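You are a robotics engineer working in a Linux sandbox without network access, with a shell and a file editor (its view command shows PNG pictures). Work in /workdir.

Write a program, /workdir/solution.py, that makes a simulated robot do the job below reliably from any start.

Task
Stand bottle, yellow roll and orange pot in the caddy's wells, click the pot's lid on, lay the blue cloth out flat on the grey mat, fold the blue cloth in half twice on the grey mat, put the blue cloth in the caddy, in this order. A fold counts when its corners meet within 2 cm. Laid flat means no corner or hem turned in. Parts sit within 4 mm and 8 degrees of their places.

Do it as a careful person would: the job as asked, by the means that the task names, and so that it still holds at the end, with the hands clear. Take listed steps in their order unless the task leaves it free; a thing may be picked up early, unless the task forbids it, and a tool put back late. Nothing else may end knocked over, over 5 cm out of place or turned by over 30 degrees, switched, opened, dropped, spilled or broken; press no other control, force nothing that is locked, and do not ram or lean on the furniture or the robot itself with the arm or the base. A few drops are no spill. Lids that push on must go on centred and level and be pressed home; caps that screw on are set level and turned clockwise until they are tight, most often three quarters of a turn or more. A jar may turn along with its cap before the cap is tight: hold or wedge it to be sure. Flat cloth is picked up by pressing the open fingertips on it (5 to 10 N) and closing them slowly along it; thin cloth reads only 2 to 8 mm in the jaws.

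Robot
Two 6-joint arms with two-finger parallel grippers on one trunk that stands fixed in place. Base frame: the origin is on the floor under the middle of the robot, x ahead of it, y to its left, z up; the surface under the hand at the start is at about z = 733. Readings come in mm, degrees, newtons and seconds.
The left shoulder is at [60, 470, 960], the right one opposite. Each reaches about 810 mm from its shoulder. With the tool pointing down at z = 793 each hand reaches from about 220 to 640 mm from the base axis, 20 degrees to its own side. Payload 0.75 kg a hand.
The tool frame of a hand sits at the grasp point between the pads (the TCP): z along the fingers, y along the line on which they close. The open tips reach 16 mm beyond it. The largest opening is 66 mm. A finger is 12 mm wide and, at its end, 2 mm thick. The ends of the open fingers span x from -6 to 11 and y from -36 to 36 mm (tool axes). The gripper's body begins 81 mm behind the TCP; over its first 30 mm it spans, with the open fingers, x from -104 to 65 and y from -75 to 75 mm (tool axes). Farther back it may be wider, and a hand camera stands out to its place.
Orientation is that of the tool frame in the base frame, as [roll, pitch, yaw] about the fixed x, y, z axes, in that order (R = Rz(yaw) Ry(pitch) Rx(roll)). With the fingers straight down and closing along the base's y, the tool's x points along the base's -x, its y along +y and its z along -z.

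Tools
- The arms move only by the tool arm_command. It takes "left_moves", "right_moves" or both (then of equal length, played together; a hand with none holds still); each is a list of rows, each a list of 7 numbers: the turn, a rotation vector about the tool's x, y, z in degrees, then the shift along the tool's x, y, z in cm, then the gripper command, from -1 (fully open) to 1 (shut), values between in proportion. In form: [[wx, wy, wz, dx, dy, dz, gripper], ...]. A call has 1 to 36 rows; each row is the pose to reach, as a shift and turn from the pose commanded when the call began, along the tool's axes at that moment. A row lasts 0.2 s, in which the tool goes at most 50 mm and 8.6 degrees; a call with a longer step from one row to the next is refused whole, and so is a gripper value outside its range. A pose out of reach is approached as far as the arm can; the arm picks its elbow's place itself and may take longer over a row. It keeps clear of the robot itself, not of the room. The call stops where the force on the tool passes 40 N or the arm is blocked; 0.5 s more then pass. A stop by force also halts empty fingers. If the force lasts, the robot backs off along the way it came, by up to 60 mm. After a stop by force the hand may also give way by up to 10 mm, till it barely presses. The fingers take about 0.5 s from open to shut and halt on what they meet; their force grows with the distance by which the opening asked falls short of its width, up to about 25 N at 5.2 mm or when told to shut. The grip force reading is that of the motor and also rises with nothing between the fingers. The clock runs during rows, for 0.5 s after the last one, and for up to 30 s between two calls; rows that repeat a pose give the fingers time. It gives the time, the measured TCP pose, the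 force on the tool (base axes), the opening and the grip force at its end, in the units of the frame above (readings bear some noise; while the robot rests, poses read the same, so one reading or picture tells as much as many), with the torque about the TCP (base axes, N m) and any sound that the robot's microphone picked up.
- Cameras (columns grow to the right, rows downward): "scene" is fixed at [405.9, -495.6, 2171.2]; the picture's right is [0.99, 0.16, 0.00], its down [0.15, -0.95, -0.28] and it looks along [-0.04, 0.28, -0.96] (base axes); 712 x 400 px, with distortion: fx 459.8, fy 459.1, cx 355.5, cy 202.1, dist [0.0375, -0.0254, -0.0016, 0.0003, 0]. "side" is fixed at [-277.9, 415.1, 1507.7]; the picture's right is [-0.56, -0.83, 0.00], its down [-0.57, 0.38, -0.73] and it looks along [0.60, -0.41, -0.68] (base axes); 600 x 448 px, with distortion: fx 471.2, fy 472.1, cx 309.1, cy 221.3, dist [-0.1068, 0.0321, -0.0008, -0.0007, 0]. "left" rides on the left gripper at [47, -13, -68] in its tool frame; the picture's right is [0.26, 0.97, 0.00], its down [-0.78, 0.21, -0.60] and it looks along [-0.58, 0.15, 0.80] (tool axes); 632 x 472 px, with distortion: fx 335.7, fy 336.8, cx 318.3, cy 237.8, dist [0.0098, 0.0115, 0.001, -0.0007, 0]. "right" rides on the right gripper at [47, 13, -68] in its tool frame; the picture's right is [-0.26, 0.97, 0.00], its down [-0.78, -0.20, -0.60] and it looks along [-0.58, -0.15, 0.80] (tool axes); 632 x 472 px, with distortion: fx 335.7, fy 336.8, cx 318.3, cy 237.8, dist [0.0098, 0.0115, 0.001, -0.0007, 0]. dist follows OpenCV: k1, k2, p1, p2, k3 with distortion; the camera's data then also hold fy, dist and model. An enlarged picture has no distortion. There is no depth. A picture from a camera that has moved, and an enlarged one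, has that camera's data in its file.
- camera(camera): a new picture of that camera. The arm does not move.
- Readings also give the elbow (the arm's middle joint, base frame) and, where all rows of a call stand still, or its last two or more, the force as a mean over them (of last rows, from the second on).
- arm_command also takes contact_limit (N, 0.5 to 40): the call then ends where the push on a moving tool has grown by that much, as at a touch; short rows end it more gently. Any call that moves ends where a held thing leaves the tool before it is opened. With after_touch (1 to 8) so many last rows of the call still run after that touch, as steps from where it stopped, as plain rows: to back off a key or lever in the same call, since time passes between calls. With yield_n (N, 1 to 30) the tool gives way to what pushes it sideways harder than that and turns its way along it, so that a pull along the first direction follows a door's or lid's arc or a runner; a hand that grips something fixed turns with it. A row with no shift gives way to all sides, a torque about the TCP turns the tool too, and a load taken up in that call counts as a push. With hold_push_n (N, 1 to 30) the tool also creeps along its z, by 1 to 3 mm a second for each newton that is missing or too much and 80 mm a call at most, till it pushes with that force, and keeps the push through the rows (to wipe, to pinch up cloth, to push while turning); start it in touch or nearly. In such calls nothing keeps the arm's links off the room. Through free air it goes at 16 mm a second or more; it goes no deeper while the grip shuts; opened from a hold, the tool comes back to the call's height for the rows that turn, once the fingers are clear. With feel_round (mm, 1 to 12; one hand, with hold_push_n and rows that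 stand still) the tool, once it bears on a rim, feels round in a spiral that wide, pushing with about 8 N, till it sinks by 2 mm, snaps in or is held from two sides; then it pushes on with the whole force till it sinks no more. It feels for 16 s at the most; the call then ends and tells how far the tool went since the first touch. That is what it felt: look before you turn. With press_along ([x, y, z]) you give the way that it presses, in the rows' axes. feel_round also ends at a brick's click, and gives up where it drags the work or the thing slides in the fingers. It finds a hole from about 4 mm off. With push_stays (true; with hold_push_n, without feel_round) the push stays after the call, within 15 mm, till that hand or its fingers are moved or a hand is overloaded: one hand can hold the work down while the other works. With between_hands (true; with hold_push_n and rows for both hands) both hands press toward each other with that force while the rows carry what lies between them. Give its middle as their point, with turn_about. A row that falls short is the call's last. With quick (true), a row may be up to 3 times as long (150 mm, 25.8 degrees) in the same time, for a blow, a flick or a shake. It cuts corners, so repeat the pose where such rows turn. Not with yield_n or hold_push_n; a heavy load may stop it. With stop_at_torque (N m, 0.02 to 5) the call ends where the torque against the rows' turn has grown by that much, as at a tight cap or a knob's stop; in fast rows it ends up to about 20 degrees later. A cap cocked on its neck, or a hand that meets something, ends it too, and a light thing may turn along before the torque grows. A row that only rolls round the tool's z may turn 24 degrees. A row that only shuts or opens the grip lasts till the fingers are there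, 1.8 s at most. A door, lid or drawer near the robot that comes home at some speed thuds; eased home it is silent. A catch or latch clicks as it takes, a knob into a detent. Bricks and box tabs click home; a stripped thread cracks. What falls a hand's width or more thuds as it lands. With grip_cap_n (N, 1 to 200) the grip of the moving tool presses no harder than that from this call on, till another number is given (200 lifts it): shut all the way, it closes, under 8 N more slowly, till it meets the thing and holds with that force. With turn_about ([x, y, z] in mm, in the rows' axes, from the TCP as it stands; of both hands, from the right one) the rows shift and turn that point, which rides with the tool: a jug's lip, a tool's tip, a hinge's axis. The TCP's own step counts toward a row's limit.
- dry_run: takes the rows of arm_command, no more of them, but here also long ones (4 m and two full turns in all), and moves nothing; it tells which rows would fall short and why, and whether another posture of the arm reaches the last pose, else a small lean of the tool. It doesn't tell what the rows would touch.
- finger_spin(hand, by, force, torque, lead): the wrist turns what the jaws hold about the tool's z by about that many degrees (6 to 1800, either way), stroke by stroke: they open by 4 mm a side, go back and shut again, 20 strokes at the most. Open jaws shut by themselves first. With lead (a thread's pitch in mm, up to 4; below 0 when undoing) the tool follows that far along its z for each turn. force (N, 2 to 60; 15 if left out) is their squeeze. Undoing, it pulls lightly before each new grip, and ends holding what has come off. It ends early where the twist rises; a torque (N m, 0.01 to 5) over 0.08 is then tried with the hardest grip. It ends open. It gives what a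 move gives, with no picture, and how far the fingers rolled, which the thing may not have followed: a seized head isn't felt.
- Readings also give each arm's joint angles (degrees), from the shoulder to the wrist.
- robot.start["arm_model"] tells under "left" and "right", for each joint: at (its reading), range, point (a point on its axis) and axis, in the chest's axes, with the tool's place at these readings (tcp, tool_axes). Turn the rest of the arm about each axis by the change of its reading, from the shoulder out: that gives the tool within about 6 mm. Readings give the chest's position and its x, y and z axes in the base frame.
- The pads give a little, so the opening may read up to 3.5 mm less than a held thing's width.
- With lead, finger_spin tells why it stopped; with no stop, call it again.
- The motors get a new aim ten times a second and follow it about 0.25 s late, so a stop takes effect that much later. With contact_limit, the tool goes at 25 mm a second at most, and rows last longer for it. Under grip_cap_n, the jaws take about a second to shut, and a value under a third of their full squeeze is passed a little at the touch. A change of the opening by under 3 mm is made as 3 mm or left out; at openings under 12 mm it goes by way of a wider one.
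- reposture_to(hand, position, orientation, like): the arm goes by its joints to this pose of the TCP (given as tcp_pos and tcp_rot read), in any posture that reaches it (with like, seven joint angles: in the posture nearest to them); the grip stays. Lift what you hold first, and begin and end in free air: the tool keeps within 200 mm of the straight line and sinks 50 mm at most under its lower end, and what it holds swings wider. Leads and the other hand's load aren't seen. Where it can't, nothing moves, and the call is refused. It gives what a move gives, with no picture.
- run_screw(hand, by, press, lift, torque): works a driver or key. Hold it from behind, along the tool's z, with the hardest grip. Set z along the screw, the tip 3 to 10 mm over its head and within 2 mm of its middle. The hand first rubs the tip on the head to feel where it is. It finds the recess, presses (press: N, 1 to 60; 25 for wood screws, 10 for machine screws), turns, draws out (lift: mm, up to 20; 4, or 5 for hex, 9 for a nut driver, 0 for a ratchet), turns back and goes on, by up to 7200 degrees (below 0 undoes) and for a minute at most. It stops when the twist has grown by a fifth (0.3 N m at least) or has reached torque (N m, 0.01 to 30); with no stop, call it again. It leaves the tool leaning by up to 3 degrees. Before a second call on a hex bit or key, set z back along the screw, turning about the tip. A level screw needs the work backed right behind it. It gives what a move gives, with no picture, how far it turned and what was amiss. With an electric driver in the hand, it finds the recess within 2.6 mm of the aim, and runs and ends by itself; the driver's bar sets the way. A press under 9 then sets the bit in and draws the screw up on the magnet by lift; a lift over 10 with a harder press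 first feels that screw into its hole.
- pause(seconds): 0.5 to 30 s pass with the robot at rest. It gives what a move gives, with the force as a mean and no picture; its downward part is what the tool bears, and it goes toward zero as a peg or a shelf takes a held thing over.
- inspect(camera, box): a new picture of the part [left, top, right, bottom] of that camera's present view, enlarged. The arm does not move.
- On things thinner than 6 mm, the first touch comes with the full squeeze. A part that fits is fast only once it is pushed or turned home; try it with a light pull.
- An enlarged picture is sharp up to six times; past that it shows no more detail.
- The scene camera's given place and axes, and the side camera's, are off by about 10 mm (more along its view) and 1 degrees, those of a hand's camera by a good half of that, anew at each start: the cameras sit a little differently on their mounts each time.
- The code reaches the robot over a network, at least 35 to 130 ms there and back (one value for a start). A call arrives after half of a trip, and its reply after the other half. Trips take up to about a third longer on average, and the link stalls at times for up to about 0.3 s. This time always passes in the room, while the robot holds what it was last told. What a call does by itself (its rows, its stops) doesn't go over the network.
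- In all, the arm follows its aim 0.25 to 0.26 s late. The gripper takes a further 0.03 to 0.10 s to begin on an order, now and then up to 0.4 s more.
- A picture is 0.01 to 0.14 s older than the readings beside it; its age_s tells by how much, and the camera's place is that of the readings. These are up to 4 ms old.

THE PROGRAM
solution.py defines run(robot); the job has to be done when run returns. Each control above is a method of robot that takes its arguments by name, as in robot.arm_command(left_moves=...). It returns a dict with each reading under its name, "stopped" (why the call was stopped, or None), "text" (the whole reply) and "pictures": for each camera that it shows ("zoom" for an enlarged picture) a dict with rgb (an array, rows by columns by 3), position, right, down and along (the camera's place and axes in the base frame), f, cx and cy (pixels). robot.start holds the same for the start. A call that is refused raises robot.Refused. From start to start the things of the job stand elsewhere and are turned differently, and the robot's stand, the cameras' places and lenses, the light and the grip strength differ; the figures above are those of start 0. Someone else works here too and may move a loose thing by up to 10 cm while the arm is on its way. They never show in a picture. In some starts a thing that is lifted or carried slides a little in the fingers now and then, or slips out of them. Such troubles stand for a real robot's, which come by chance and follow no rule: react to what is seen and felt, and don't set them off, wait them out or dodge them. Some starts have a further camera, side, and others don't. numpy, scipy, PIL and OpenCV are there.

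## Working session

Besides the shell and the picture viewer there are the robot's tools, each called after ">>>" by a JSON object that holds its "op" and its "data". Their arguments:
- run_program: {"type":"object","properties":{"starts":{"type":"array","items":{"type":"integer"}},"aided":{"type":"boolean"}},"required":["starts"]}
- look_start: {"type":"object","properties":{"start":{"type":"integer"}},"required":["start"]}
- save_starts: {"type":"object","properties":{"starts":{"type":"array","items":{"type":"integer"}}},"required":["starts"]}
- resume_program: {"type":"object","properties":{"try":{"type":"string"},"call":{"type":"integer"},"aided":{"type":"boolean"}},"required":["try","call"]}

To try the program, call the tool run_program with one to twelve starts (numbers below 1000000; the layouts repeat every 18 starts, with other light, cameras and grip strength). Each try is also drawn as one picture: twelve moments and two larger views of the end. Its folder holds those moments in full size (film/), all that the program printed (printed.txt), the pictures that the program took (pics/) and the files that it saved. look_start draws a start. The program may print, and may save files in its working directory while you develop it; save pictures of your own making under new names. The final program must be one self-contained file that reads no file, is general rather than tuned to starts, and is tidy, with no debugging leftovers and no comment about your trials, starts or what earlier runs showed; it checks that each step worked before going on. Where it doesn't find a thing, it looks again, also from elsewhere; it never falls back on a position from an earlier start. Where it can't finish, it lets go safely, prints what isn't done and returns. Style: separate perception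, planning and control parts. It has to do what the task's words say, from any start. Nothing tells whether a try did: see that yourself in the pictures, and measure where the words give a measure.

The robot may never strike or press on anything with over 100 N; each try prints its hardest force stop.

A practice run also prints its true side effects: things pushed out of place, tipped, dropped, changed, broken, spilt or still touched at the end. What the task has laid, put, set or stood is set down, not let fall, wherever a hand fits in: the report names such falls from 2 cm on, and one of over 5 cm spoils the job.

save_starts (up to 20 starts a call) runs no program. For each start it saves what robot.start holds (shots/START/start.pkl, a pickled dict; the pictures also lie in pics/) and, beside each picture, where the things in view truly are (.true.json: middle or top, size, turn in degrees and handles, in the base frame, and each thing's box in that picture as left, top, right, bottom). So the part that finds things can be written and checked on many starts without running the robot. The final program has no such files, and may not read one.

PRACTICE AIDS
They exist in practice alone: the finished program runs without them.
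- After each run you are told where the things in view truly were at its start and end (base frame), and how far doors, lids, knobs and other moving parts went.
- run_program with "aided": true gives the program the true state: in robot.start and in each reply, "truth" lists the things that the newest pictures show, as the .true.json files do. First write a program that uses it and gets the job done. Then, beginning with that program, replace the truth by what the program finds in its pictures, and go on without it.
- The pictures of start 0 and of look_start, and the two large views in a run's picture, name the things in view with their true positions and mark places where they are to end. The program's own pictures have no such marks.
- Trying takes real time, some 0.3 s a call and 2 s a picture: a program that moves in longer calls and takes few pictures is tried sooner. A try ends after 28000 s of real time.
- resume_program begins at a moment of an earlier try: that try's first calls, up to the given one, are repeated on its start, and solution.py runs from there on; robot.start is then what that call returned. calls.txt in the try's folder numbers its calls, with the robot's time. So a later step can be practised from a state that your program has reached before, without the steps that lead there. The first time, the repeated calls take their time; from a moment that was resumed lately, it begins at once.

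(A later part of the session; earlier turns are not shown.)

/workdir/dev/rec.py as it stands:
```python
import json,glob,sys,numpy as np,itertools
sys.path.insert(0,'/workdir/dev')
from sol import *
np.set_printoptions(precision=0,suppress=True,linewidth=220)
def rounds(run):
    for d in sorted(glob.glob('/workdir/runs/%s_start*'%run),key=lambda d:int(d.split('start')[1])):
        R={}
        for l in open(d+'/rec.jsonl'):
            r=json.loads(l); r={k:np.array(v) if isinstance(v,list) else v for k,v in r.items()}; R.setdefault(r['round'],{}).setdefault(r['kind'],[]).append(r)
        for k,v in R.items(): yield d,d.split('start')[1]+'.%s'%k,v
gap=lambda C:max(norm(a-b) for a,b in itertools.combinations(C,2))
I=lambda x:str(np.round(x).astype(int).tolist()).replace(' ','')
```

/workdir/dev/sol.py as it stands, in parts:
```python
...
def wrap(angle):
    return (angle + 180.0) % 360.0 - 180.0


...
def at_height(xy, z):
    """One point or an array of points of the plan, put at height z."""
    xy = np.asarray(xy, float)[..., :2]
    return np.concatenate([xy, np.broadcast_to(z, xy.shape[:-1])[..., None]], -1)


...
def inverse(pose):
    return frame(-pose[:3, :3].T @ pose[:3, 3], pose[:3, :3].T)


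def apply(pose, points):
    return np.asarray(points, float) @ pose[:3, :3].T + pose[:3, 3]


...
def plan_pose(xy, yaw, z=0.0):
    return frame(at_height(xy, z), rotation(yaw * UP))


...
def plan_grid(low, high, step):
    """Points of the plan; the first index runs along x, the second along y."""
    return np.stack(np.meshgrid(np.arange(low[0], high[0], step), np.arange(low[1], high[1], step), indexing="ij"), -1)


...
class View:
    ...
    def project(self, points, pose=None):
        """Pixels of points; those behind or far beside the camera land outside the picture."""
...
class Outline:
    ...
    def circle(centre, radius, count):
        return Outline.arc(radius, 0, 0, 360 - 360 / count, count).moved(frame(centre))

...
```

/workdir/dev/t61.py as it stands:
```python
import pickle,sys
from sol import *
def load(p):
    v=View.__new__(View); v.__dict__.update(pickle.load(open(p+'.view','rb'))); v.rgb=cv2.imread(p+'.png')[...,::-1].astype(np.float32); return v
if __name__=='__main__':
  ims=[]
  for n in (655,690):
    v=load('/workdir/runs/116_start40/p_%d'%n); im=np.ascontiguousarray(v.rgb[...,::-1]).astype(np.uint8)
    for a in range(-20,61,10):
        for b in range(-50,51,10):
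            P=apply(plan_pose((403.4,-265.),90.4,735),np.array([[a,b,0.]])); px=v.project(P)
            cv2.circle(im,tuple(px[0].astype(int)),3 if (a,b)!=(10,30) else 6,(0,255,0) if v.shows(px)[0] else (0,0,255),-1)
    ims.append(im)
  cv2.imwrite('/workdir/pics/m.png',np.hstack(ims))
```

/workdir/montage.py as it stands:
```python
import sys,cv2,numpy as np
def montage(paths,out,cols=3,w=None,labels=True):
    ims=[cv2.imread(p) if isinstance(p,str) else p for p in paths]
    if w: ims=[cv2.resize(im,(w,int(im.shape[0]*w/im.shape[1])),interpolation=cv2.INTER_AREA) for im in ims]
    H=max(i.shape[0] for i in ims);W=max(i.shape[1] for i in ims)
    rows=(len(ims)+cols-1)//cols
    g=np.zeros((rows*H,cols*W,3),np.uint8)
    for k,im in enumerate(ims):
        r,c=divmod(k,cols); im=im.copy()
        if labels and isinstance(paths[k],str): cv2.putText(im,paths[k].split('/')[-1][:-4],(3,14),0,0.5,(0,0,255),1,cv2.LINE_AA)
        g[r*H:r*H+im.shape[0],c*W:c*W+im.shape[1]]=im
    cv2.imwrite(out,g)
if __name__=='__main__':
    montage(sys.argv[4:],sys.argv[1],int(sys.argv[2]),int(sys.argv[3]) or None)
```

View /workdir/pics/m.png

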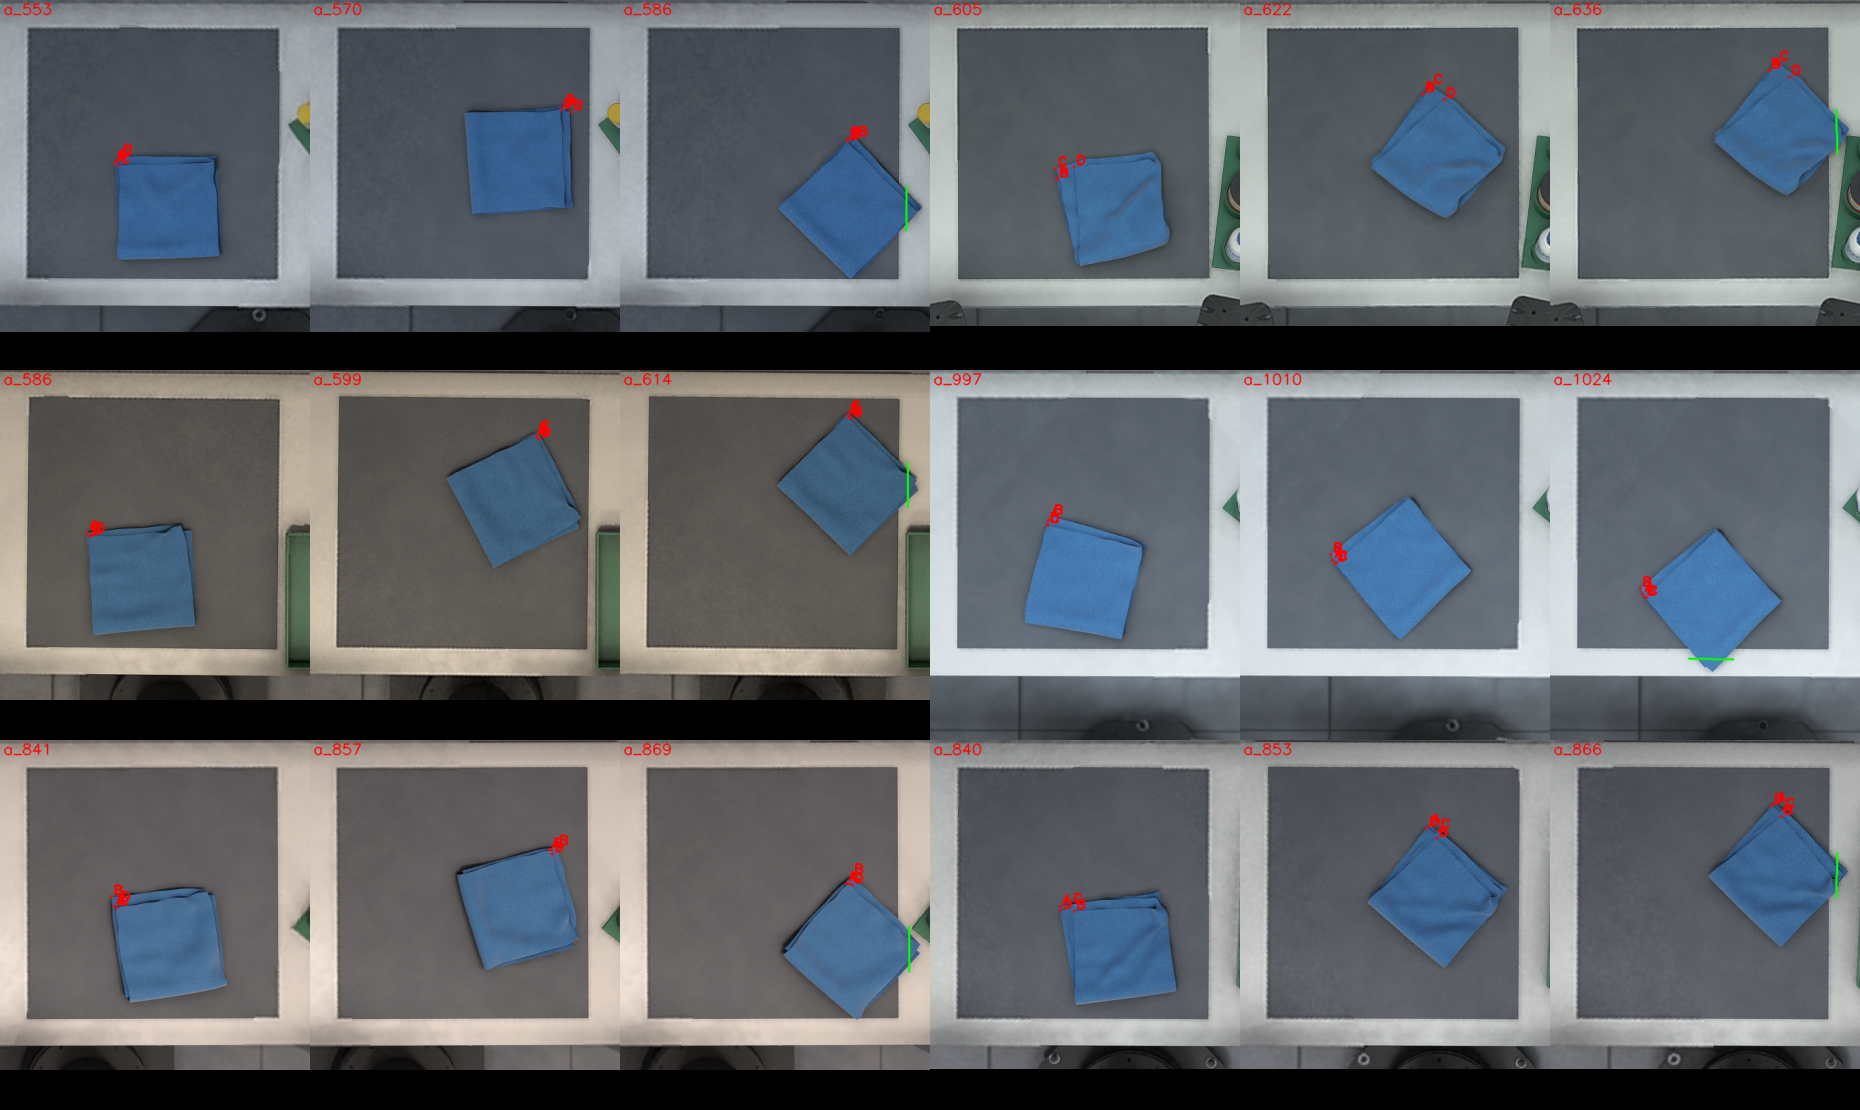

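```bash
cd /workdir && for s in 62 71 70; do grep -A7 "saved folded" runs/119_start$s/log.txt | cut -c1-260 | head -9; done; sed -n 553,570p runs/119_start62/calls.txt; grep shoved runs/119_start62/rec.jsonl | head -2;  grep shoved runs/119_start71/rec.jsonl | head -2
```

```text
saved folded0 at call 553 real 992
LOOK 570 0.27 spread 0.26 diam 208 len [148. 155. 152. 147.] skew 4 blunt [0.7 7.8 2.  2.3] wav 2.1 c [-11. -84.] gaps [ 9.  9.  5. 14. 14.  9.] [[543, -126, 737], [537, -133, 736], [539, -120, 742], [545, -122, 736]]
LOOK 586 0.27 spread 0.26 diam 207 len [148. 154. 152. 145.] skew 4 blunt [-0.1  7.7  1.4  2.5] wav 1.7 c [ -80. -115.] gaps [ 8.  8.  4. 14. 12.  8.] [[498, -89, 737], [498, -97, 736], [492, -85, 742], [497, -85, 736]]
   [text] 596 ['stopped in row 11 (right hand): the held thing left the tool; the commanded pose is now the measured one']
     .cloth_share 0.28
     .pinch r y-90 l4 -> 4.0
LOOK 622 0.25 spread 0.24 diam 204 len [151. 153. 124. 140.] skew 18 blunt [ 4.4  2.3  8.8 -4.2] wav 7.6 c [  50. -382.] gaps [ 8. 83. 16. 83. 16. 97.] [[506, -387, 735], [509, -382, 741], [436, -342, 735], [522, -388, 735]]
LOOK 625 0.25 spread 0.24 diam 205 len [151. 153. 124. 140.] skew 18 blunt [ 4.   2.5  9.2 -4.4] wav 7.8 c [  50. -382.] gaps [ 8. 83. 16. 83. 16. 97.] [[506, -387, 735], [509, -382, 741], [436, -342, 735], [522, -388, 735]]
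--
saved folded1 at call 840 real 1674
LOOK 853 0.27 spread 0.26 diam 208 len [148. 154. 148. 148.] skew 3 blunt [2.4 6.3 4.1 0.6] wav 4.9 c [ -4. -67.] gaps [24. 17.  8. 11. 21. 18.] [[572, -24, 734], [552, -35, 741], [563, -37, 741], [567, -20, 738]]
LOOK 866 0.27 spread 0.26 diam 208 len [147. 154. 148. 148.] skew 3 blunt [2.9 6.5 4.2 1.7] wav 5.2 c [  27. -112.] gaps [23. 17.  8. 10. 21. 18.] [[604, -76, 734], [584, -85, 741], [594, -88, 741], [600, -71, 738]]
     .cloth_share 0.14
     .pinch r y-90 l0 -> 3.5
LOOK 896 0.26 spread 0.26 diam 203 len [142. 153. 150. 147.] skew 6 blunt [ 3.1  7.9 13.2  2.9] wav 4.8 c [ -47. -331.] gaps [31. 22.  4. 11. 30. 20.] [[498, -235, 735], [508, -264, 741], [510, -253, 740], [501, -235, 738]]
LOOK 899 0.26 spread 0.26 diam 203 len [142. 153. 149. 148.] skew 6 blunt [ 3.3  8.2 13.1  2.9] wav 4.3 c [ -47. -331.] gaps [31. 22.  4. 11. 30. 20.] [[498, -235, 735], [508, -264, 741], [510, -253, 740], [501, -235, 738]]
RESULT stow 31 True overhang -9
saved folded1 at call 997 real 2129
LOOK 1010 0.27 spread 0.27 diam 209 len [146. 149. 164. 149.] skew 5 blunt [0.5 3.9 5.9 5. ] wav 1.4 c [-63. -12.] gaps [ 9.  9.  6. 14. 14.  6.] [[479, 65, 736], [486, 65, 741], [474, 58, 739], [474, 62, 734]]
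LOOK 1024 0.28 spread 0.27 diam 208 len [146. 148. 163. 148.] skew 4 blunt [0.8 3.4 5.7 4.4] wav 1.0 c [-110.  -12.] gaps [ 9.  9.  6. 15. 14.  6.] [[429, 65, 736], [436, 66, 741], [424, 58, 739], [424, 62, 734]]
   [text] 1033 ['stopped in row 9 (right hand): the held thing left the tool; the commanded pose is now the measured one']
     .cloth_share 0.00
     .pinch r y179 l0 -> 3.0
LOOK 1058 0.26 spread 0.26 diam 211 len [158. 157. 141. 149.] skew 7 blunt [ 4.5 15.   1.8  0.2] wav 11.1 c [  -8. -392.] gaps [  5.  29. 101.  30.  99. 102.] [[525, -513, 735], [523, -512, 740], [551, -501, 735], [492, -418, 737]]
LOOK 1061 0.26 spread 0.26 diam 211 len [156. 158. 141. 149.] skew 7 blunt [ 4.4 13.7  2.3  0. ] wav 10.6 c [  -8. -392.] gaps [  5.  29. 101.  30.  99. 102.] [[525, -513, 735], [523, -512, 740], [551, -501, 735], [492, -418, 737]]
553 704.9 s inspect
554 709.3 s arm_command
555 710.3 s arm_command
556 711.4 s arm_command
557 712.6 s arm_command
558 713.8 s arm_command
559 714.9 s arm_command
560 715.9 s arm_command
561 718.1 s arm_command
562 726.0 s arm_command
563 728.0 s arm_command
564 729.1 s arm_command
565 730.9 s arm_command
566 731.0 s camera
567 737.0 s arm_command
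568 737.0 s inspect
569 737.2 s inspect
570 737.5 s inspect
{"kind": "shoved", "n": 566, "round": 0, "C": [[543.8, -126.2, 737.0], [537.8, -133.2, 736.0], [539.8, -120.2, 742.0], [545.8, -122.2, 736.0]], "tips": [[149.9, 219.1, 993.2], [470.1, -87.0, 768.5]], "open": [55.8, 57.7], "goal": [477.0, -84.2, 738.0]}
{"kind": "shoved", "n": 582, "round": 0, "C": [[499.0, -89.0, 737.0], [498.9, -97.0, 736.0], [493.0, -86.0, 742.0], [498.0, -85.0, 736.0]], "tips": [[149.3, 219.3, 993.7], [393.1, -93.8, 771.6]], "open": [55.8, 57.7], "goal": [397.0, -88.5, 738.0]}
{"kind": "shoved", "n": 849, "round": 1, "C": [[572.4, -24.5, 734.0], [552.4, -35.4, 741.0], [563.3, -37.5, 741.0], [567.4, -20.5, 738.0]], "tips": [[147.7, 220.7, 996.2], [499.7, -81.2, 771.7]], "open": [56.4, 58.4], "goal": [502.1, -81.1, 738.0]}
{"kind": "shoved", "n": 862, "round": 1, "C": [[604.2, -76.7, 734.0], [584.1, -85.6, 741.0], [594.1, -88.6, 741.0], [600.2, -71.7, 738.0]], "tips": [[147.3, 221.0, 996.4], [500.4, -82.6, 770.9]], "open": [56.4, 58.4], "goal": [502.1, -82.7, 738.0]}
```

```bash
cd /workdir/dev && cat > a11.py <<'EOF'
from rec import *
from t61 import load
run=sys.argv[1]; ims=[]
for d,name,R in rounds(run):
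    if 'stowed' not in R or 'in' not in R or (len(sys.argv)>2 and name not in sys.argv[2:]): continue
    i=R['in'][-1]; F=inverse(plan_pose(i['tips'][1][:2],i['way'],734)); p=R['pinch'][-1]['ps'][0]
    G=inverse(plan_pose(np.array(p['edge']),p['yaw'],734)); chk=[c for c in R['check'] if c['across']]
    print(name,'lean',p['lean'],i['lean'],'open',p['got'],'way %.0f'%wrap(i['way']))
    print('   jut  ',I(apply(G,R['shoved'][-1]['C'])))
    print('   lift ',I(apply(inverse(plan_pose(chk[-1]['tips'][1][:2],p['yaw'],chk[-1]['tips'][1][2])),chk[-1]['C'])))
    for k in ('in','let','stowed'): print('   %-5s'%k[:5],I(apply(F,R[k][-1]['C'])),'%.0f'%gap(R[k][-1]['C']))
    v=load(d+'/v_'+R['stowed'][-1]['view']); P=apply(inverse(F),at_height(plan_grid((-210,-125),(40,125),.65),4).reshape(-1,3)).reshape(385,385,3)
    px=v.project(P).astype(np.float32); im=np.ascontiguousarray(cv2.remap(v.rgb,px[...,0],px[...,1],cv2.INTER_CUBIC)[::-1,::-1,::-1]).clip(0,255); im=(255*(im/255)**.7).astype(np.uint8)
    for q in apply(F,R['stowed'][-1]['C']): cv2.circle(im,(int((125-q[1])/.65),int((40-q[0])/.65)),2,(0,0,255),-1)
    cv2.putText(im,name,(5,20),0,.7,(0,0,255),2); ims.append(im)
while len(ims)%5: ims.append(ims[0]*0)
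cv2.imwrite('/workdir/pics/m.png',np.vstack([np.hstack(ims[k:k+5]) for k in range(0,len(ims),5)]))
EOF
python3 a11.py 119 64.0 64.1 72.0 72.1 73.1 74.0 74.1 77.2 67.0 71.1
```

```text
64.0 lean 20 4 open 4.4 way -48
   jut   [[20,-4,3],[9,-7,8],[15,4,1],[11,1,2]]
   lift  [[19,13,21],[17,1,31],[10,2,-2],[6,3,5]]
   in    [[24,16,23],[25,3,33],[8,3,4],[8,4,11]] 34
   let   [[34,13,11],[28,14,18],[12,6,1],[12,9,5]] 25
   stowe [[28,22,11],[27,24,19],[6,27,1],[12,38,1]] 28
64.1 lean 4 4 open 4.7 way -48
   jut   [[15,2,9],[20,-5,3],[20,-1,-1],[22,1,-3]]
   lift  [[18,7,32],[14,-1,14],[15,3,12],[11,3,4]]
   in    [[18,8,42],[16,1,25],[16,3,23],[11,5,13]] 30
   let   [[24,5,20],[21,-10,9],[17,-4,6],[14,-6,1]] 24
   stowe [[24,-24,16],[16,-36,2],[16,-37,1],[4,-48,1]] 34
67.0 lean 0 0 open 3.1 way -135
   jut   [[-87,99,0],[-89,100,5],[-87,105,3],[-84,97,1]]
   lift  [[-66,98,-19],[-61,90,-12],[-63,99,-14],[-63,95,-17]]
   in    [[-104,77,1],[-83,73,7],[-94,86,4],[-93,76,1]] 22
   let   [[-107,80,1],[-89,79,7],[-99,89,4],[-97,81,1]] 19
   stowe [[-119,87,1],[-105,91,7],[-116,98,4],[-112,90,1]] 16
71.1 lean 0 0 open 3.5 way -48
   jut   [[-91,105,0],[-82,85,7],[-79,95,7],[-96,101,4]]
   lift  [[-59,99,-22],[-56,79,-15],[-48,88,-13],[-64,95,-21]]
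   in    [[-86,94,1],[-56,77,7],[-63,90,5],[-83,95,2]] 34
   let   [[-88,97,1],[-58,81,7],[-66,92,6],[-86,97,3]] 34
   stowe [[-81,95,1],[-52,83,7],[-59,92,6],[-79,98,4]] 31
72.0 lean 0 0 open 3.2 way 7
   jut   [[12,-3,-1],[16,6,1],[6,-4,6],[14,-7,5]]
   lift  [[2,1,3],[1,2,-1],[5,4,35],[12,-2,15]]
   in    [[5,2,11],[2,2,6],[4,4,43],[14,2,25]] 37
   let   [[10,-8,2],[6,-9,1],[12,-6,23],[20,-5,14]] 23
   stowe [[15,-36,1],[-5,-38,1],[15,-29,13],[20,-30,2]] 26
72.1 lean 4 0 open 7.6 way 7
   jut   [[14,-6,3],[16,-2,2],[16,2,-2],[14,2,3]]
   lift  [[13,-3,15],[11,0,7],[10,5,4],[7,-3,21]]
   in    [[16,0,19],[9,1,16],[-103,12,1],[10,-2,25]] 120
   let   [[16,0,10],[9,-1,6],[-103,13,1],[10,-2,15]] 119
   stowe [[17,-21,5],[9,-24,4],[-96,9,4],[13,-14,3]] 117
73.1 lean 0 0 open 2.8 way 95
   jut   [[12,9,6],[10,-6,4],[4,10,14],[12,3,6]]
   lift  [[8,2,12],[8,0,20],[-9,2,27],[12,2,2]]
   in    [[4,-1,23],[-22,-12,31],[-38,-3,31],[10,-1,9]] 52
   let   [[9,1,14],[-19,-19,22],[-35,-6,26],[4,-10,5]] 46
   stowe [[13,-22,8],[-19,-30,11],[-33,-13,22],[13,-23,5]] 50
74.0 lean 4 4 open 5.2 way -132
   jut   [[10,10,2],[20,-4,-3],[17,2,6],[6,13,0]]
   lift  [[10,2,11],[23,6,10],[23,6,19],[-4,3,-1]]
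   in    [[7,1,22],[20,5,21],[21,6,32],[-7,2,11]] 36
   let   [[8,17,16],[25,21,19],[24,27,23],[-8,20,1]] 39
   stowe [[2,49,3],[19,34,4],[20,33,12],[-24,47,1]] 47
74.1 lean 4 4 open 4.4 way -132
   jut   [[14,6,1],[17,4,8],[20,-3,6],[10,-3,2]]
   lift  [[9,2,4],[18,4,17],[22,1,5],[8,2,6]]
   in    [[7,0,17],[16,2,31],[19,0,18],[5,1,19]] 17
   let   [[5,16,7],[15,19,11],[21,11,5],[4,13,11]] 19
   stowe [[-6,47,2],[7,43,3],[15,34,1],[-4,44,4]] 25
77.2 lean 4 0 open 2.2 way -106
   jut   [[16,-6,5],[5,1,3],[9,12,0],[9,-5,11]]
   lift  [[17,1,12],[-7,2,13],[-3,2,9],[9,4,22]]
   in    [[16,1,21],[-7,2,23],[-3,3,19],[9,5,31]] 24
   let   [[19,2,13],[-4,-3,10],[1,0,12],[12,6,28]] 25
   stowe [[20,-24,4],[-5,-38,6],[0,-30,4],[17,-19,10]] 29
```

View /workdir/pics/m.png

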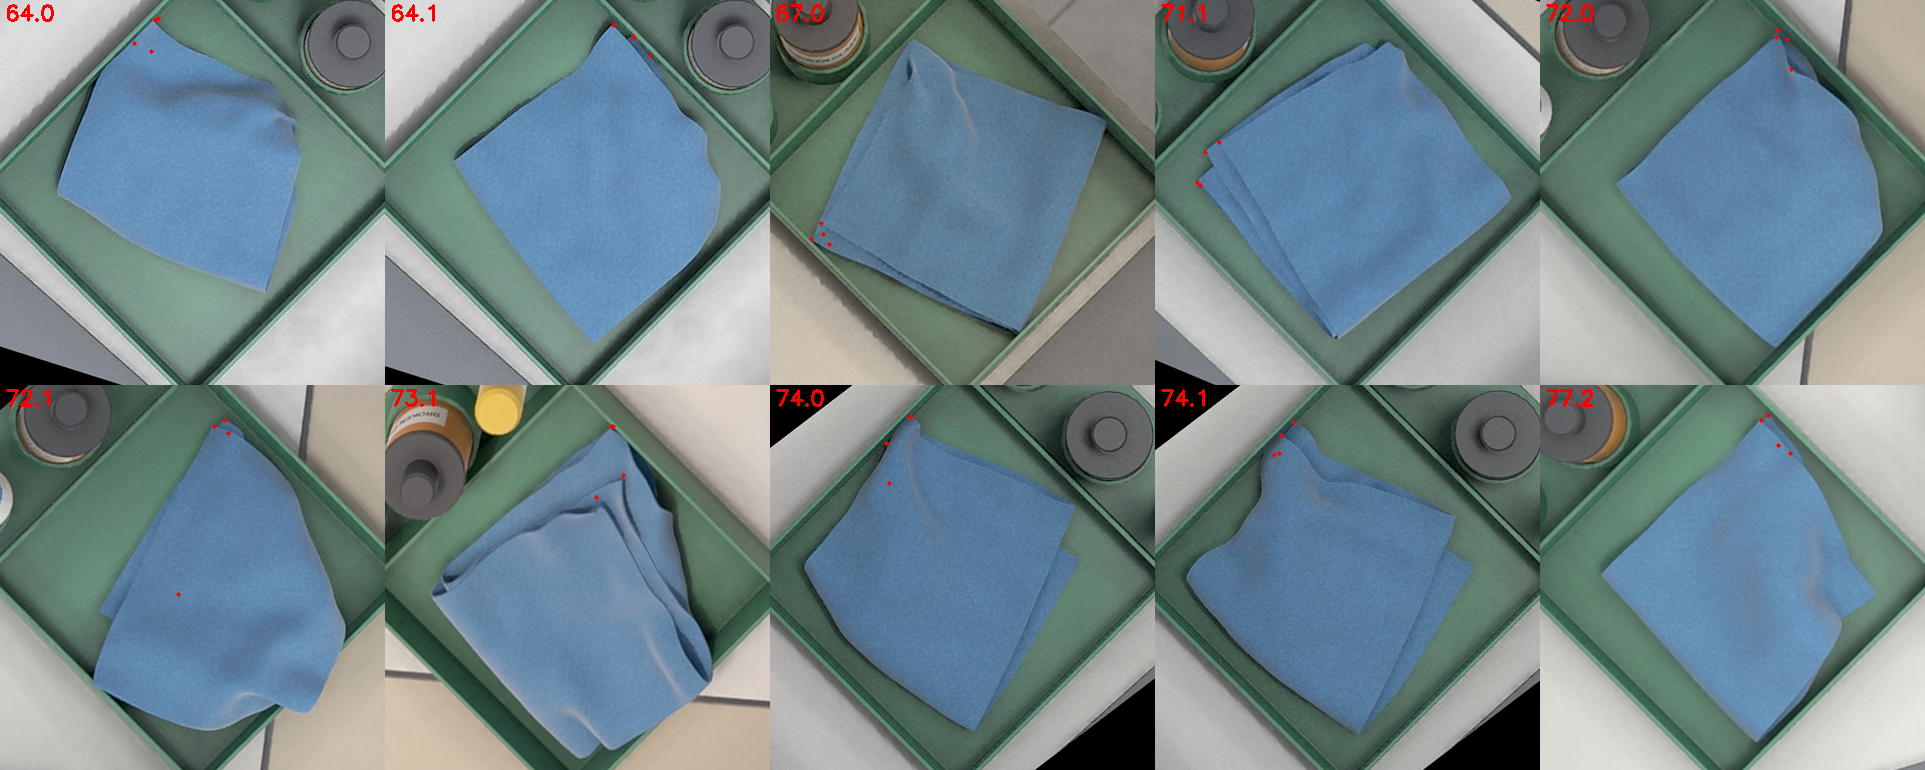

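```bash
cd /workdir; for d in runs/*_start40 runs/*_start36 runs/*_start8; do n=$(basename $d); k=${n%%_*}; [ $k -ge 50 ] && [ $k -le 115 ] && echo "$n: $(grep -c . $d/log.txt) lines; $(grep -h 'TRAY\|STOW\|RESULT stow' $d/log.txt | cut -c1-70 | tr '\n' ';' | cut -c1-260)"; done 2>/dev/null | grep "TRAY\|STOW\|stow"; grep -l "Stowing\|stow\|tray" dev/e*.py | tr '\n' ' '
```

```text
078_start40: 59 lines; STOW False overhang 4;
098_start40: 58 lines; RESULT stow 32 False overhang 2;
103_start40: 59 lines; STOW False;    SHOT['rig']=rig; rebase(rig); w=SHOT['work']; q=Quad(w.look()); SH;
dev/e10.py dev/e12.py dev/e20.py dev/e21.py dev/e31.py dev/e44.py dev/e46.py dev/e48.py dev/e49.py dev/e74.py dev/e75.py dev/e76.py dev/e77.py dev/e81.py dev/e88.py dev/e89.py 
```

```bash
cd /workdir && for k in 44 46 48 49 74 75 76 77 81; do echo "=== e$k"; cut -c1-330 dev/e$k.py | head -24; done 2>/dev/null | head -150
```

```text
=== e44
exec(open('/workdir/dev/cw.py').read())
def tray_shot(work,tag='t'):
    rig=work.rig; c=work.table.caddy.point(TRAY_CENTRE); P=box_points((c[0]-130,c[0]+130),(c[1]-130,c[1]+130),(735,770),1000)
    side_shot(rig,tag,P,'scene'); C=true_corners(rig,work.mat)[0]; log('TRAY',np.array([norm(a-b) for a, b in itertools.combinations(C, 2)]).round(),(apply(inverse(work.table.caddy.pose),C)-(0,-35,0)).round().tolist()); side_shot(rig,tag+'s',P)
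def run(robot):
    rig,mat,table,work=resume(robot,'/workdir/runs/035_start2/flat.pkl'); watch_folds(work,0); ob=table.obstacles()
    pl=SpreadPlanner(rig.arms,mat); pl.cloth,pl.obstacles=quiet_look(work).cloth,ob; pl.stalled=counter('e44')%2; work.hands.lay(pl._by_side(),ob)
    q=Quad(work.look()); SHOT['folding']=1; log('end',uncovered_end(q))
    wrap_log(None,'is_folded',lambda r,*a:None if r else ('REJECTED',)); old=is_folded; globals()['is_folded']=lambda *a:old(*a) or True
    q=work.fold_twice(q) or Quad(work.look()); near_shot(rig,at_height(q.cloth.centre,745),110); keep_state(rig,table,'fold2')
    rel=ClothHands.release
    def release(h,*a): tray_shot(work,'r'); rel(h,*a)
    ClothHands.release=release
    if q.cloth.spread<.35: work.stow(q); park(rig); tray_shot(work)
=== e46
exec(open('/workdir/dev/cw.py').read())
def run(robot):
    rig,mat,table,work=resume(robot,'/workdir/runs/060_start2/fold2.pkl')
    q=quiet_look(work); SHOT.pop('im'); SHOT['folding']=1; k=counter('e46')
    exec(open('/workdir/dev/v46.py').read(),globals()); kw=variant(k,work); log('variant',k,kw)
    old=ClothHands.pinch
    def pinch(h,ps,*a):
        r=old(h,ps,*a); tc(work,'pinched'); return r
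    ClothHands.pinch=pinch
    car=ClothHands.carry; n=itertools.count()
    def carry(h,*a,**k):
        r=car(h,*a,**k)
        if next(n)==0: near_shot(rig,rig.right.tips-(0,0,20),110,'h'); tc(work,'hung')
        return r
    ClothHands.carry=carry
    ob=table.obstacles(); lay=plan_stowing(rig.right,q,table.caddy,ob); lay.way=lay.way; lay=Stowing(lay.pinch,table.caddy,kw['way'],ob) if 'way' in kw else lay; log('lay',lay.way,lay.cost()); work.hands.stow(lay); park(rig); tray_shot(work)
=== e48
exec(open('/workdir/dev/cw.py').read())
def run(robot):
    rig,mat,table,work=resume(robot,'/workdir/runs/060_start2/fold2.pkl'); a=rig.right; h=work.hands
    q=quiet_look(work); SHOT.pop('im'); SHOT['folding']=1; k=counter('e48'); ob=table.obstacles()
    way,op,off=[(0,62,(0,0)),(90,62,(0,0)),(-45,62,(15,15)),(0,45,(20,20))][k%4]; log('variant',way,op,off)
    c=q.corners.mean(0); yaw0=bearing(q.corners[1]-q.corners[0]); spot=c+off
    p=plan_pinches(a,[(0,Jaws(spot,heading(yaw0+way),op))],a.kinematics.azimuth(at_height(c,0)),ob,1)[0][1]
    h.pinch([p],1); tc(work,'pinched')
    rig.go(a,p.pose(850,0),speed=80,rest=3); near_shot(rig,a.tips-(0,0,20),100,'h'); tc(work,('hung',a.opening))
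    t=table.caddy.point(TRAY_CENTRE)[:2]+off; dy=(bearing(table.caddy.pose[:2,0])-yaw0+45)%90-45
    T=lambda z: holding_pose(a,at_height(t,z),p.yaw+dy,np.zeros(2),ob)
    rig.go(a,[p.pose(920,0),T(920),T(800)],speed=120,rest=2); tc(work,('over',a.opening))
    rig.go(a,T(755),speed=40,rest=2); near_shot(rig,a.tips,100,'l')
    rig.touch_down({a:T(737)},3.0); tc(work,('down',a.opening))
    rig.play({a:[(a.aim,w) for w in np.linspace(0,op,12)]},hold_push_n=3.0); rig.lift_off({a:T(800)})
    park(rig); tray_shot(work)
=== e49
exec(open('/workdir/dev/cw.py').read())
def run(robot):
    rig,mat,table,work=resume(robot,'/workdir/runs/060_start2/fold2.pkl'); a=rig.right; h=work.hands
    q=quiet_look(work); SHOT.pop('im'); SHOT['folding']=1; k=counter('e49'); ob=table.obstacles()
    ci,depth,layers=[(0,32,3),(2,36,3),(0,24,3),(2,46,3)][k%4]; log('variant',ci,depth,layers)
    c=q.corners.mean(0); inw=unit(c-q.corners[ci])
    j=hem_jaws(q.cloth,q.corners[ci],left_of(inw),layers,depth,ci==2)[:1]
    p=plan_pinches(a,j,a.kinematics.azimuth(at_height(c,0)),ob,1)[0][1]
    h.pinch([p]); tc(work,'pinched'); hshot(rig,a,'p')
    w0=bearing(table.caddy.point((0,0))-table.caddy.point(TRAY_CENTRE)); way=w0+45
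    bar=Bar([p],ob,bearing(-inw)); t=table.caddy.point(TRAY_CENTRE)[:2]; P=lambda s,z: bar.poses(t+s*heading(way),FLOOR_Z+z,way)
    h.carry([bar.poses(bar.middle+30*inw,MAT_Z+70,bar.way),bar.poses(bar.middle+90*inw,950,bar.way),P(-150,216)],speed=120)
    near_shot(rig,a.tips-(0,0,50),120,'h'); tc(work,('hung',a.opening))
    h.carry([P(-150,195),P(-70,150),P(0,85)],speed=70,pressing=True); near_shot(rig,at_height(t,780),150,'l'); tc(work,('half',a.opening))
    h.carry([P(50,40),P(78,16),P(92,8)],speed=70,pressing=True); h.release([a],heading(way),6.0)
    park(rig); tray_shot(work)
=== e74
exec(open('/workdir/dev/cw.py').read())
def run(robot):
    rig,mat,table,work=resume(robot,'/workdir/runs/098_start40/folded0.pkl'); rebase(rig); H=work.hands; a=rig.right; log(list(rig.fixed_views))
    q=quiet_look(work); s=plan_stowing(a,q,1,table.caddy,table.obstacles()); c=table.caddy.point(TRAY_CENTRE)
    F=inverse(plan_pose(c[:2],s.way,734)); log('way',s.way,'pinch',s.pinch.yaw,s.pinch.lean)
    def show(tag):
        p=a.tips; P=box_points((min(p[0],c[0])-130,max(p[0],c[0])+130),(min(p[1],c[1])-130,max(p[1],c[1])+130),(735,p[2]),1000)
        for cam in rig.fixed_views: save_view(rig.close_up(P,cam),'s_%03d'%rig.robot.n)
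        C=true_corners(rig,mat)[0]; y,l=yaw_and_lean(a.pose)
        log(tag,'tips',apply(F,p).round(),'yaw %.0f'%wrap(y-s.way),'lean',(F[:2,:2]@l).round(),apply(F,C).round().astype(int).tolist(),'gap %.0f'%max(norm(x-y) for x,y in itertools.combinations(C,2)))
    H.pinch([s.pinch]); H.carry(s.way_over(),speed=120); show('hang')
    W=s.way_in()
    for part in (W[:1],W[1:2],W[2:3],W[3:]):
        H.carry(part,speed=70,pressing=True); show('in')
    log('aim',apply(F,apply(a.aim,TIPS)))
=== e75
exec(open('/workdir/dev/cw.py').read())
def run(robot):
    rig,mat,table,work=resume(robot,'/workdir/runs/098_start40/folded0.pkl'); rebase(rig); H=work.hands; a=rig.right; ob=table.obstacles()
    v=counter('e75'); depth=[28,20,28,28][v%4]
    q=quiet_look(work); c=table.caddy.point(TRAY_CENTRE); way=table.caddy_way=bearing(table.caddy.point((0,0))-c)+90
    A,B=q.side(3); inward=left_of(unit(B-A)); j=WadJaws(q.cloth.entry((A+B)/2,inward),inward,depth)
    p=plan_pinches(a,[(0,j)],-90,ob)[0][1]
    Stowing.WAY_IN=((-205,155),(-170,112),(-125,66),(-85,46),(0,36),(80-depth-12,20),(80-depth,8)); Stowing.HANGING=150
    s=Stowing(p,table.caddy,way,ob)
    F=inverse(plan_pose(c[:2],s.way,734)); log('way',s.way,'pinch',s.pinch.yaw,s.pinch.lean)
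    def show(tag):
        p=a.tips; P=box_points((min(p[0],c[0])-130,max(p[0],c[0])+130),(min(p[1],c[1])-130,max(p[1],c[1])+130),(735,p[2]),1000)
        save_view(rig.close_up(P,'side'),'s_%03d'%rig.robot.n)
        C=true_corners(rig,mat)[0]; y,l=yaw_and_lean(a.pose)
        log(tag,'tips',apply(F,p).round(),'yaw %.0f'%wrap(y-s.way),'lean',(F[:2,:2]@l).round(),apply(F,C).round().astype(int).tolist(),'gap %.0f'%max(norm(x-y) for x,y in itertools.combinations(C,2)))
    H.pinch([s.pinch]); H.carry(s.way_over(),speed=120); show('hang')
    W=s.way_in(); log('room',s.bar.room)
    for part in (W[:3],W[3:5],W[5:]):
        H.carry(part,speed=70,pressing=True); show('in')
    H.release([a],heading(s.way),4.0); show('let'); SHOT['folding']=1; work.look()
=== e76
exec(open('/workdir/dev/cw.py').read())
def run(robot):
    rig,mat,table,work=resume(robot,'/workdir/runs/098_start40/folded0.pkl'); rebase(rig); H=work.hands; a=rig.right; ob=table.obstacles()
    v=counter('e76')
    q=quiet_look(work); c=table.caddy.point(TRAY_CENTRE)
    Stowing.WAY_IN=[((-235,190),(-190,125),(-134,70),(-80,50),(40,42),(88,22),(100,9)),((-150,195),(-110,172),(-70,150),(0,85),(48,45),(88,22),(100,9))][v%2]
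    s=plan_stowing(a,q,1,table.caddy,ob); turn=wrap(s.pinch.yaw-s.bar.way)
    W=[{a:holding_pose(a,p,s.way+turn,15*heading(s.way)*(k>2),ob)} for k,p in enumerate(s.places)]
    F=inverse(plan_pose(c[:2],s.way,734)); log('way',s.way,'pinch',s.pinch.yaw,s.pinch.lean,'room',[round(ob.hand_clearance(w[a],4)) for w in W])
    def show(tag):
        p=a.tips; P=box_points((min(p[0],c[0])-130,max(p[0],c[0])+130),(min(p[1],c[1])-130,max(p[1],c[1])+130),(735,p[2]),1000)
        save_view(rig.close_up(P,'side'),'s_%03d'%rig.robot.n)
        C=true_corners(rig,mat)[0]; y,l=yaw_and_lean(a.pose)
        log(tag,'tips',apply(F,p).round(),'yaw %.0f'%wrap(y-s.way),'lean',(F[:2,:2]@l).round(),apply(F,C).round().astype(int).tolist(),'gap %.0f'%max(norm(x-y) for x,y in itertools.combinations(C,2)))
    H.pinch([s.pinch]); H.carry(s.way_over(),speed=120); show('hang')
    for part in (W[:3],W[3:5],W[5:]):
        H.carry(part,speed=70)
        if part[-1] is W[-1]: rig.settle(W[-1],2)
        show('in')
    rig.play({a:[(shifted(a.aim,at_height(-w/2*heading(s.way),up)),w) for w,up in ((8,1),(16,3),(26,5),(26,5),(26,15),(26,45))]},pressing=True); show('let'); SHOT['folding']=1; work.look()
=== e77
exec(open('/workdir/dev/multi.py').read())
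def pack_caddy(rig,undone):
    SHOT['rig']=rig; rebase(rig); w=SHOT['work']; q=Quad(w.look()); SHOT['folding']=1; log('STOW',w.stow(q,1)); w.pack()
_multi=run
def run(robot):
    rig,mat,table,work=resume(robot,'/workdir/runs/098_start40/folded0.pkl'); SHOT['M']=mat; SHOT['work']=work; g=globals(); g['ROUNDS']=1
    g['Spy']=lambda r:rig.robot; g['Rig']=lambda r:rig
    _multi(robot)
=== e81
exec(open('/workdir/dev/cw.py').read())
def run(robot):
    rig,mat,table,work=resume(robot,'/workdir/runs/107_start40/folded0.pkl'); rebase(rig); H=work.hands; a=rig.right; ob=table.obstacles()
    v=counter('e81')
    q=quiet_look(work); c=table.caddy.point(TRAY_CENTRE)
    s=plan_stowing(a,q,table.caddy,ob)
    F=inverse(plan_pose(c[:2],s.way,734)); log('way',s.way,'pinch',s.pinch.yaw,s.pinch.lean,s.lean)
    def show(tag):
        p=a.tips; P=box_points((p[0]-150,p[0]+150),(p[1]-150,p[1]+150),(735,p[2]),1000)
        save_view(rig.close_up(P,'side'),'s_%03d'%rig.robot.n)
        C=true_corners(rig,mat)[0]; y,l=yaw_and_lean(a.pose)
        log(tag,'tips',apply(F,p).round(),'yaw %.0f'%wrap(y-s.way),'lean',(F[:2,:2]@l).round(),apply(F,C).round().astype(int).tolist(),'gap %.0f'%max(norm(x-y) for x,y in itertools.combinations(C,2)),a.opening)
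    H.pinch([s.pinch],s.pinch); show('lifted'); H.carry(s.way_over(),speed=120); show('hang'); W=s.way_in()
    for part in (W[:3],W[3:]):
        H.carry(part,speed=70)
        if part[-1] is W[-1]: rig.settle(W[-1],2)
```

```bash
cd /workdir && for k in 099 100 101 102 104 105 108 109 110 111 112 113 114 115; do d=$(ls -d runs/${k}_* | head -1); echo "== $d $(grep -o "counter('e[0-9]*')\|e7[0-9]" $d/solution.py | tail -1)"; grep -v "^LOOK\|\[text\]" $d/log.txt | cut -c1-170 | head -9; done
```

```text
== runs/099_start40 
['scene', 'side']
way -100.7235607689102 pinch 37.76275630252117 12
     ._pinch r y37 l12 -> 4.9
hang tips [-150.    2.  220.] yaw -90 lean [ -1. -13.] [[-146, 39, 38], [-122, 50, 34], [-131, 35, 31], [-137, 35, 32]] gap 26
in tips [-151.   -1.  196.] yaw -90 lean [  0. -12.] [[-145, 38, 15], [-124, 49, 11], [-133, 36, 9], [-136, 35, 9]] gap 23
in tips [-70.  -3. 151.] yaw -90 lean [  0. -12.] [[-140, 41, 19], [-123, 52, 11], [-133, 38, 14], [-141, 34, 17]] gap 26
in tips [-2. -4. 89.] yaw -89 lean [ -0. -11.] [[-138, 35, 34], [-126, 51, 23], [-134, 35, 27], [-140, 30, 31]] gap 27
in tips [78. -3. 13.] yaw -88 lean [-1. 13.] [[-90, 36, 32], [-78, 54, 26], [-90, 43, 26], [-96, 35, 28]] gap 26
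aim [87.  -0.   8.1]
== runs/100_start40 counter('e75')
way -55.72612511159366 pinch -98.71253802868047 0
     ._pinch r y-98 l0 -> 3.4
hang tips [-204.    1.  152.] yaw 90 lean [-1.  0.] [[-226, 62, 33], [-203, 65, 18], [-207, 62, 18], [-220, 54, 16]] gap 28
room 11.758503546757687
in tips [-132.    2.   66.] yaw 90 lean [-0.  0.] [[-188, 64, 13], [-176, 68, 0], [-179, 66, 1], [-186, 61, 3]] gap 18
in tips [-10.   3.  33.] yaw 90 lean [-1. -0.] [[-90, 63, 37], [-98, 68, 39], [-97, 67, 40], [-95, 61, 44]] gap 10
in tips [36. 10. 10.] yaw 91 lean [-1.  0.] [[-83, 61, 13], [-94, 67, 7], [-94, 66, 9], [-95, 61, 13]] gap 14
let tips [46.  4. 47.] yaw 90 lean [-1. -0.] [[-83, 61, 12], [-95, 68, 6], [-95, 66, 7], [-95, 61, 11]] gap 15
== runs/101_start40 counter('e76')
way -100.72609997533309 pinch 37.65803335890808 12 room [49, 57, 44, 25, 47, 14, 5]
     ._pinch r y37 l12 -> 5.7
hang tips [-233.   -1.  196.] yaw -90 lean [-6. -7.] [[-228, 37, 16], [-204, 44, 12], [-213, 33, 9], [-219, 32, 10]] gap 25
in tips [-138.   -1.   71.] yaw -89 lean [-0. -0.] [[-228, 38, 7], [-210, 47, 0], [-219, 41, 1], [-223, 36, 3]] gap 21
in tips [38. -1. 40.] yaw -90 lean [14. -0.] [[-125, 54, 38], [-121, 68, 19], [-124, 54, 29], [-128, 52, 33]] gap 24
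in tips [100.   1.   9.] yaw -90 lean [15.  0.] [[-81, 45, 15], [-77, 54, 9], [-81, 42, 7], [-85, 41, 9]] gap 16
let tips [92. -5. 50.] yaw -90 lean [15. -1.] [[-83, 45, 15], [-77, 54, 9], [-82, 43, 7], [-86, 41, 9]] gap 16
== runs/102_start40 counter('e76')
way -190.72609997533309 pinch 37.652509174884344 12 room [14, 11, 22, 56, 42, 12, -1]
     ._pinch r y37 l12 -> 4.2
hang tips [-149.    1.  217.] yaw -91 lean [-30. -22.] [[-138, 48, 41], [-122, 53, 35], [-128, 43, 35], [-132, 45, 37]] gap 18
in tips [-71.  -0. 152.] yaw -90 lean [-1. -0.] [[-134, 53, 18], [-115, 57, 11], [-123, 51, 15], [-125, 50, 17]] gap 20
in tips [45. -3. 45.] yaw -89 lean [15.  1.] [[-90, 50, 52], [-81, 63, 41], [-89, 55, 44], [-89, 54, 47]] gap 19
in tips [100.  -1.   9.] yaw -90 lean [15. -0.] [[-70, 55, 10], [-62, 63, 1], [-67, 56, 2], [-68, 56, 4]] gap 14
let tips [89.  2. 52.] yaw -90 lean [15.  0.] [[-70, 55, 10], [-62, 63, 1], [-67, 57, 2], [-69, 56, 4]] gap 14
== runs/104_start40 
comb right 224.30430026933902 -8
down 0.0 outer [49.8  2.7] inner [51.8  2.5] corner [33.7 -3.5 16. ]
w 20.9 outer [33.1  4.1] inner [56.   2.7] corner [25.3 -7.9 18. ]
w 41.4 outer [13.3  4.5] inner [56.7  2.9] corner [ 5.5 -6.9  1. ]
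w 61.9 outer [-7.   4.3] inner [56.9  2.6] corner [11.2 -9.6 14. ]
up 61.9 outer [-12.4  32.1] inner [51.5 30.7] corner [ 7.6 -8.9 14. ]
== runs/105_start40 
saved heap0 at call 610 real 1
     .plan_combing right -8
saved flat0 at call 625 real 26
     .pinch l y-89 l4 -> 1.5 r y90 l0 -> 1.5
     aim [[-15.0, 3.0], [-13.0, 2.0]]
     ._follow 640 [[-2.5, 0.0], [0.0, -7.0]] [0. 0.]
     ._follow 643 [[1.0, 1.0], [0.75, 0.25]] [0. 0.]
     ._follow 647 [[0.0, 1.5], [-0.5, -2.0]] [0.5 0.5]
     ._follow 650 [[1.5, 0.0], [-1.5, 1.5]] [0.5 0.5]
== runs/108_start40 counter('e81')
way -55.71742385472126 pinch 4.143144593341702 0 [0. 0.]
     .cloth_share 0.00
== runs/109_start40 counter('e81')
way -55.74038416481736 pinch 3.867207497340331 0 [0. 0.]
     .cloth_share 0.00
     .pinch r y3 l0 -> 8.4
lifted tips [-356.  131.   29.] yaw 60 lean [-11.   6.] [[-417, 239, 0], [-414, 231, 10], [-404, 248, 0], [-415, 236, 4]] gap 22 8.4
hang tips [-136.   -0.  178.] yaw 90 lean [-1.  0.] [[-191, -20, 0], [-132, 27, 41], [-123, 36, 29], [-190, -19, 3]] gap 93 8.4
in tips [-30.  -3.  69.] yaw 90 lean [-0. -0.] [[-196, -25, 1], [-139, 37, -1], [-131, 46, -2], [-194, -24, 4]] gap 96 8.4
in tips [51. -1. 10.] yaw 90 lean [ 0. -0.] [[-159, -49, -3], [-74, 55, 22], [-82, 64, 14], [-154, -45, -1]] gap 137 8.4
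let tips [57.  1. 57.] yaw 90 lean [0. 0.] [[-158, -48, -3], [-74, 55, 22], [-82, 64, 14], [-154, -45, -1]] gap 136 39.5
== runs/110_start40 counter('e82')
flap diag 24 5 lean 0 open 1.9 
  before [[0, -10, 0], [9, -9, 10], [-5, 5, 0], [3, -8, 4]] 22 
  lifted [[16, -11, 0], [47, -10, 28], [46, -1, 32], [19, -10, 4]] 45 tips [48, -2, 21] 
  after  [[12, -12, 0], [11, -6, 14], [3, 6, 12], [15, -10, 2]] 24
flap far 22 5 lean 8 open 1.9 
  before [[24, -19, 0], [19, -16, 14], [5, -13, 12], [25, -16, 2]] 24 
  lifted [[44, -26, 0], [49, -19, 25], [46, -11, 23], [46, -22, 4]] 27 tips [47, 2, 23] 
  after  [[34, -25, 0], [23, -22, 12], [8, -18, 9], [36, -22, 2]] 29
flap side 22 5 lean 0 open 7.2 
== runs/111_start40 counter('e83')
far 20 3.0 lean 4 open 1.5 
  before [[18, -11, 10], [-2, -10, 0], [13, -14, 4], [12, -18, 0]] 22 
  lifted [[57, -10, 40], [36, -7, 21], [37, -19, 3], [36, -23, 0]] 47 tips [45, 2, 24] 
  after  [[22, -16, 4], [5, -10, 0], [34, -20, 3], [33, -23, 0]] 30
far 20 3.0 lean 0 open 1.9 
  before [[14, -11, 4], [-2, -3, 0], [25, -17, 3], [23, -19, 0]] 30 
  lifted [[43, -10, 19], [44, -4, 21], [48, -18, 4], [46, -22, 0]] 28 tips [45, 1, 22] 
  after  [[14, -10, 2], [3, -5, 5], [32, -16, 3], [30, -19, 0]] 31
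far 20 2.3 lean 0 open 1.5 
== runs/112_start40 counter('e84')
cross 22 9 lean 0 open 3.4 
  before [[7, 6, 9], [6, 6, 0], [6, 2, 1], [3, -2, 4]] 10 
  lifted [[25, 5, 32], [11, -12, 3], [29, 2, 22], [27, 2, 21]] 36 tips [36, 4, 11] 
  after  [[8, -9, 24], [2, -14, 0], [14, -12, 11], [7, -18, 15]] 25
cross 28 9 lean 0 open 3.8 
  before [[7, 8, 24], [0, 4, 0], [13, 4, 11], [5, -1, 15]] 25 
  lifted [[29, 3, 47], [11, -16, 0], [32, -1, 25], [34, 0, 37]] 54 tips [45, 1, 14] 
  after  [[6, -6, 36], [-1, -19, 0], [15, -7, 14], [13, -17, 30]] 39
cross 48 10 lean 0 open 5.7 
== runs/113_start40 
mat [431.9 -67. ] 0.3637645923700161 E [ 353.  -252.5]
before [[165, -97, 10], [164, -97, 1], [167, -100, 2], [167, -105, 5]] 10 -51.08843108055819
shoved [[-18, 3, 9], [-18, 4, 1], [-18, -1, 2], [-21, -4, 5]] 9 [[81, 108, 0], [-23, -1, 0], [80, -108, 0], [184, -4, 0]]
saved shoved at call 597 real 38
call 597
pinch -89.63623540762998 0
tips [-5, 1, 0]
tips [-5, -3, 0] 29.3 [[-10, 10, 17], [-14, -2, 0], [-12, -9, 1], [-14, -6, 17]]
tips [-6, -1, 0] 4.6 [[-10, 1, 17], [-15, 0, 3], [-13, -1, 8], [-16, -1, 11]]
== runs/114_start40 
down [-10, -2, 0] shut [-10, -4, -3] 1.9
lifted [4, -1, 34] [[7, 0, 61], [4, -1, 37], [5, -1, 38], [3, -1, 49]] 24
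way -100.73287598524115
hang [-171, -2, 233] [[-176, -2, 258], [-170, 0, 234], [-171, -1, 236], [-169, 0, 247]] 25 1.9
mid [-4, 1, 88] [[-14, -1, 111], [-4, 0, 90], [-5, 0, 90], [-5, 0, 102]] 23 1.9
in [99, -1, 7] [[85, -3, 29], [98, -3, 9], [97, -3, 10], [95, -3, 21]] 24 1.9
let [99, -3, 65] [[92, -12, 23], [102, -2, 1], [99, -5, 3], [101, -2, 13]] 26 30.0
saved in at call 624 real 109
== runs/115_start40 
down [80, 0, 8] [[92, -6, 14], [103, -1, 1], [100, -4, 2], [104, -1, 7]] 17
open [82, 4, 8] [[98, -10, 12], [103, -2, 1], [100, -4, 4], [105, -2, 6]] 14
up [83, 0, 53] [[99, -13, 11], [103, -2, 1], [100, -4, 3], [104, -3, 9]] 15
```

```bash
cd /workdir && d=$(ls -d runs/100_* | head -1); e=$(ls -d runs/099_* | head -1); python3 montage.py pics/m.png 5 380 $d/s_*.png $(ls $e/s_*.png | sed -n '2p;4p;6p;8p;10p')
```

```text
(no output)
```

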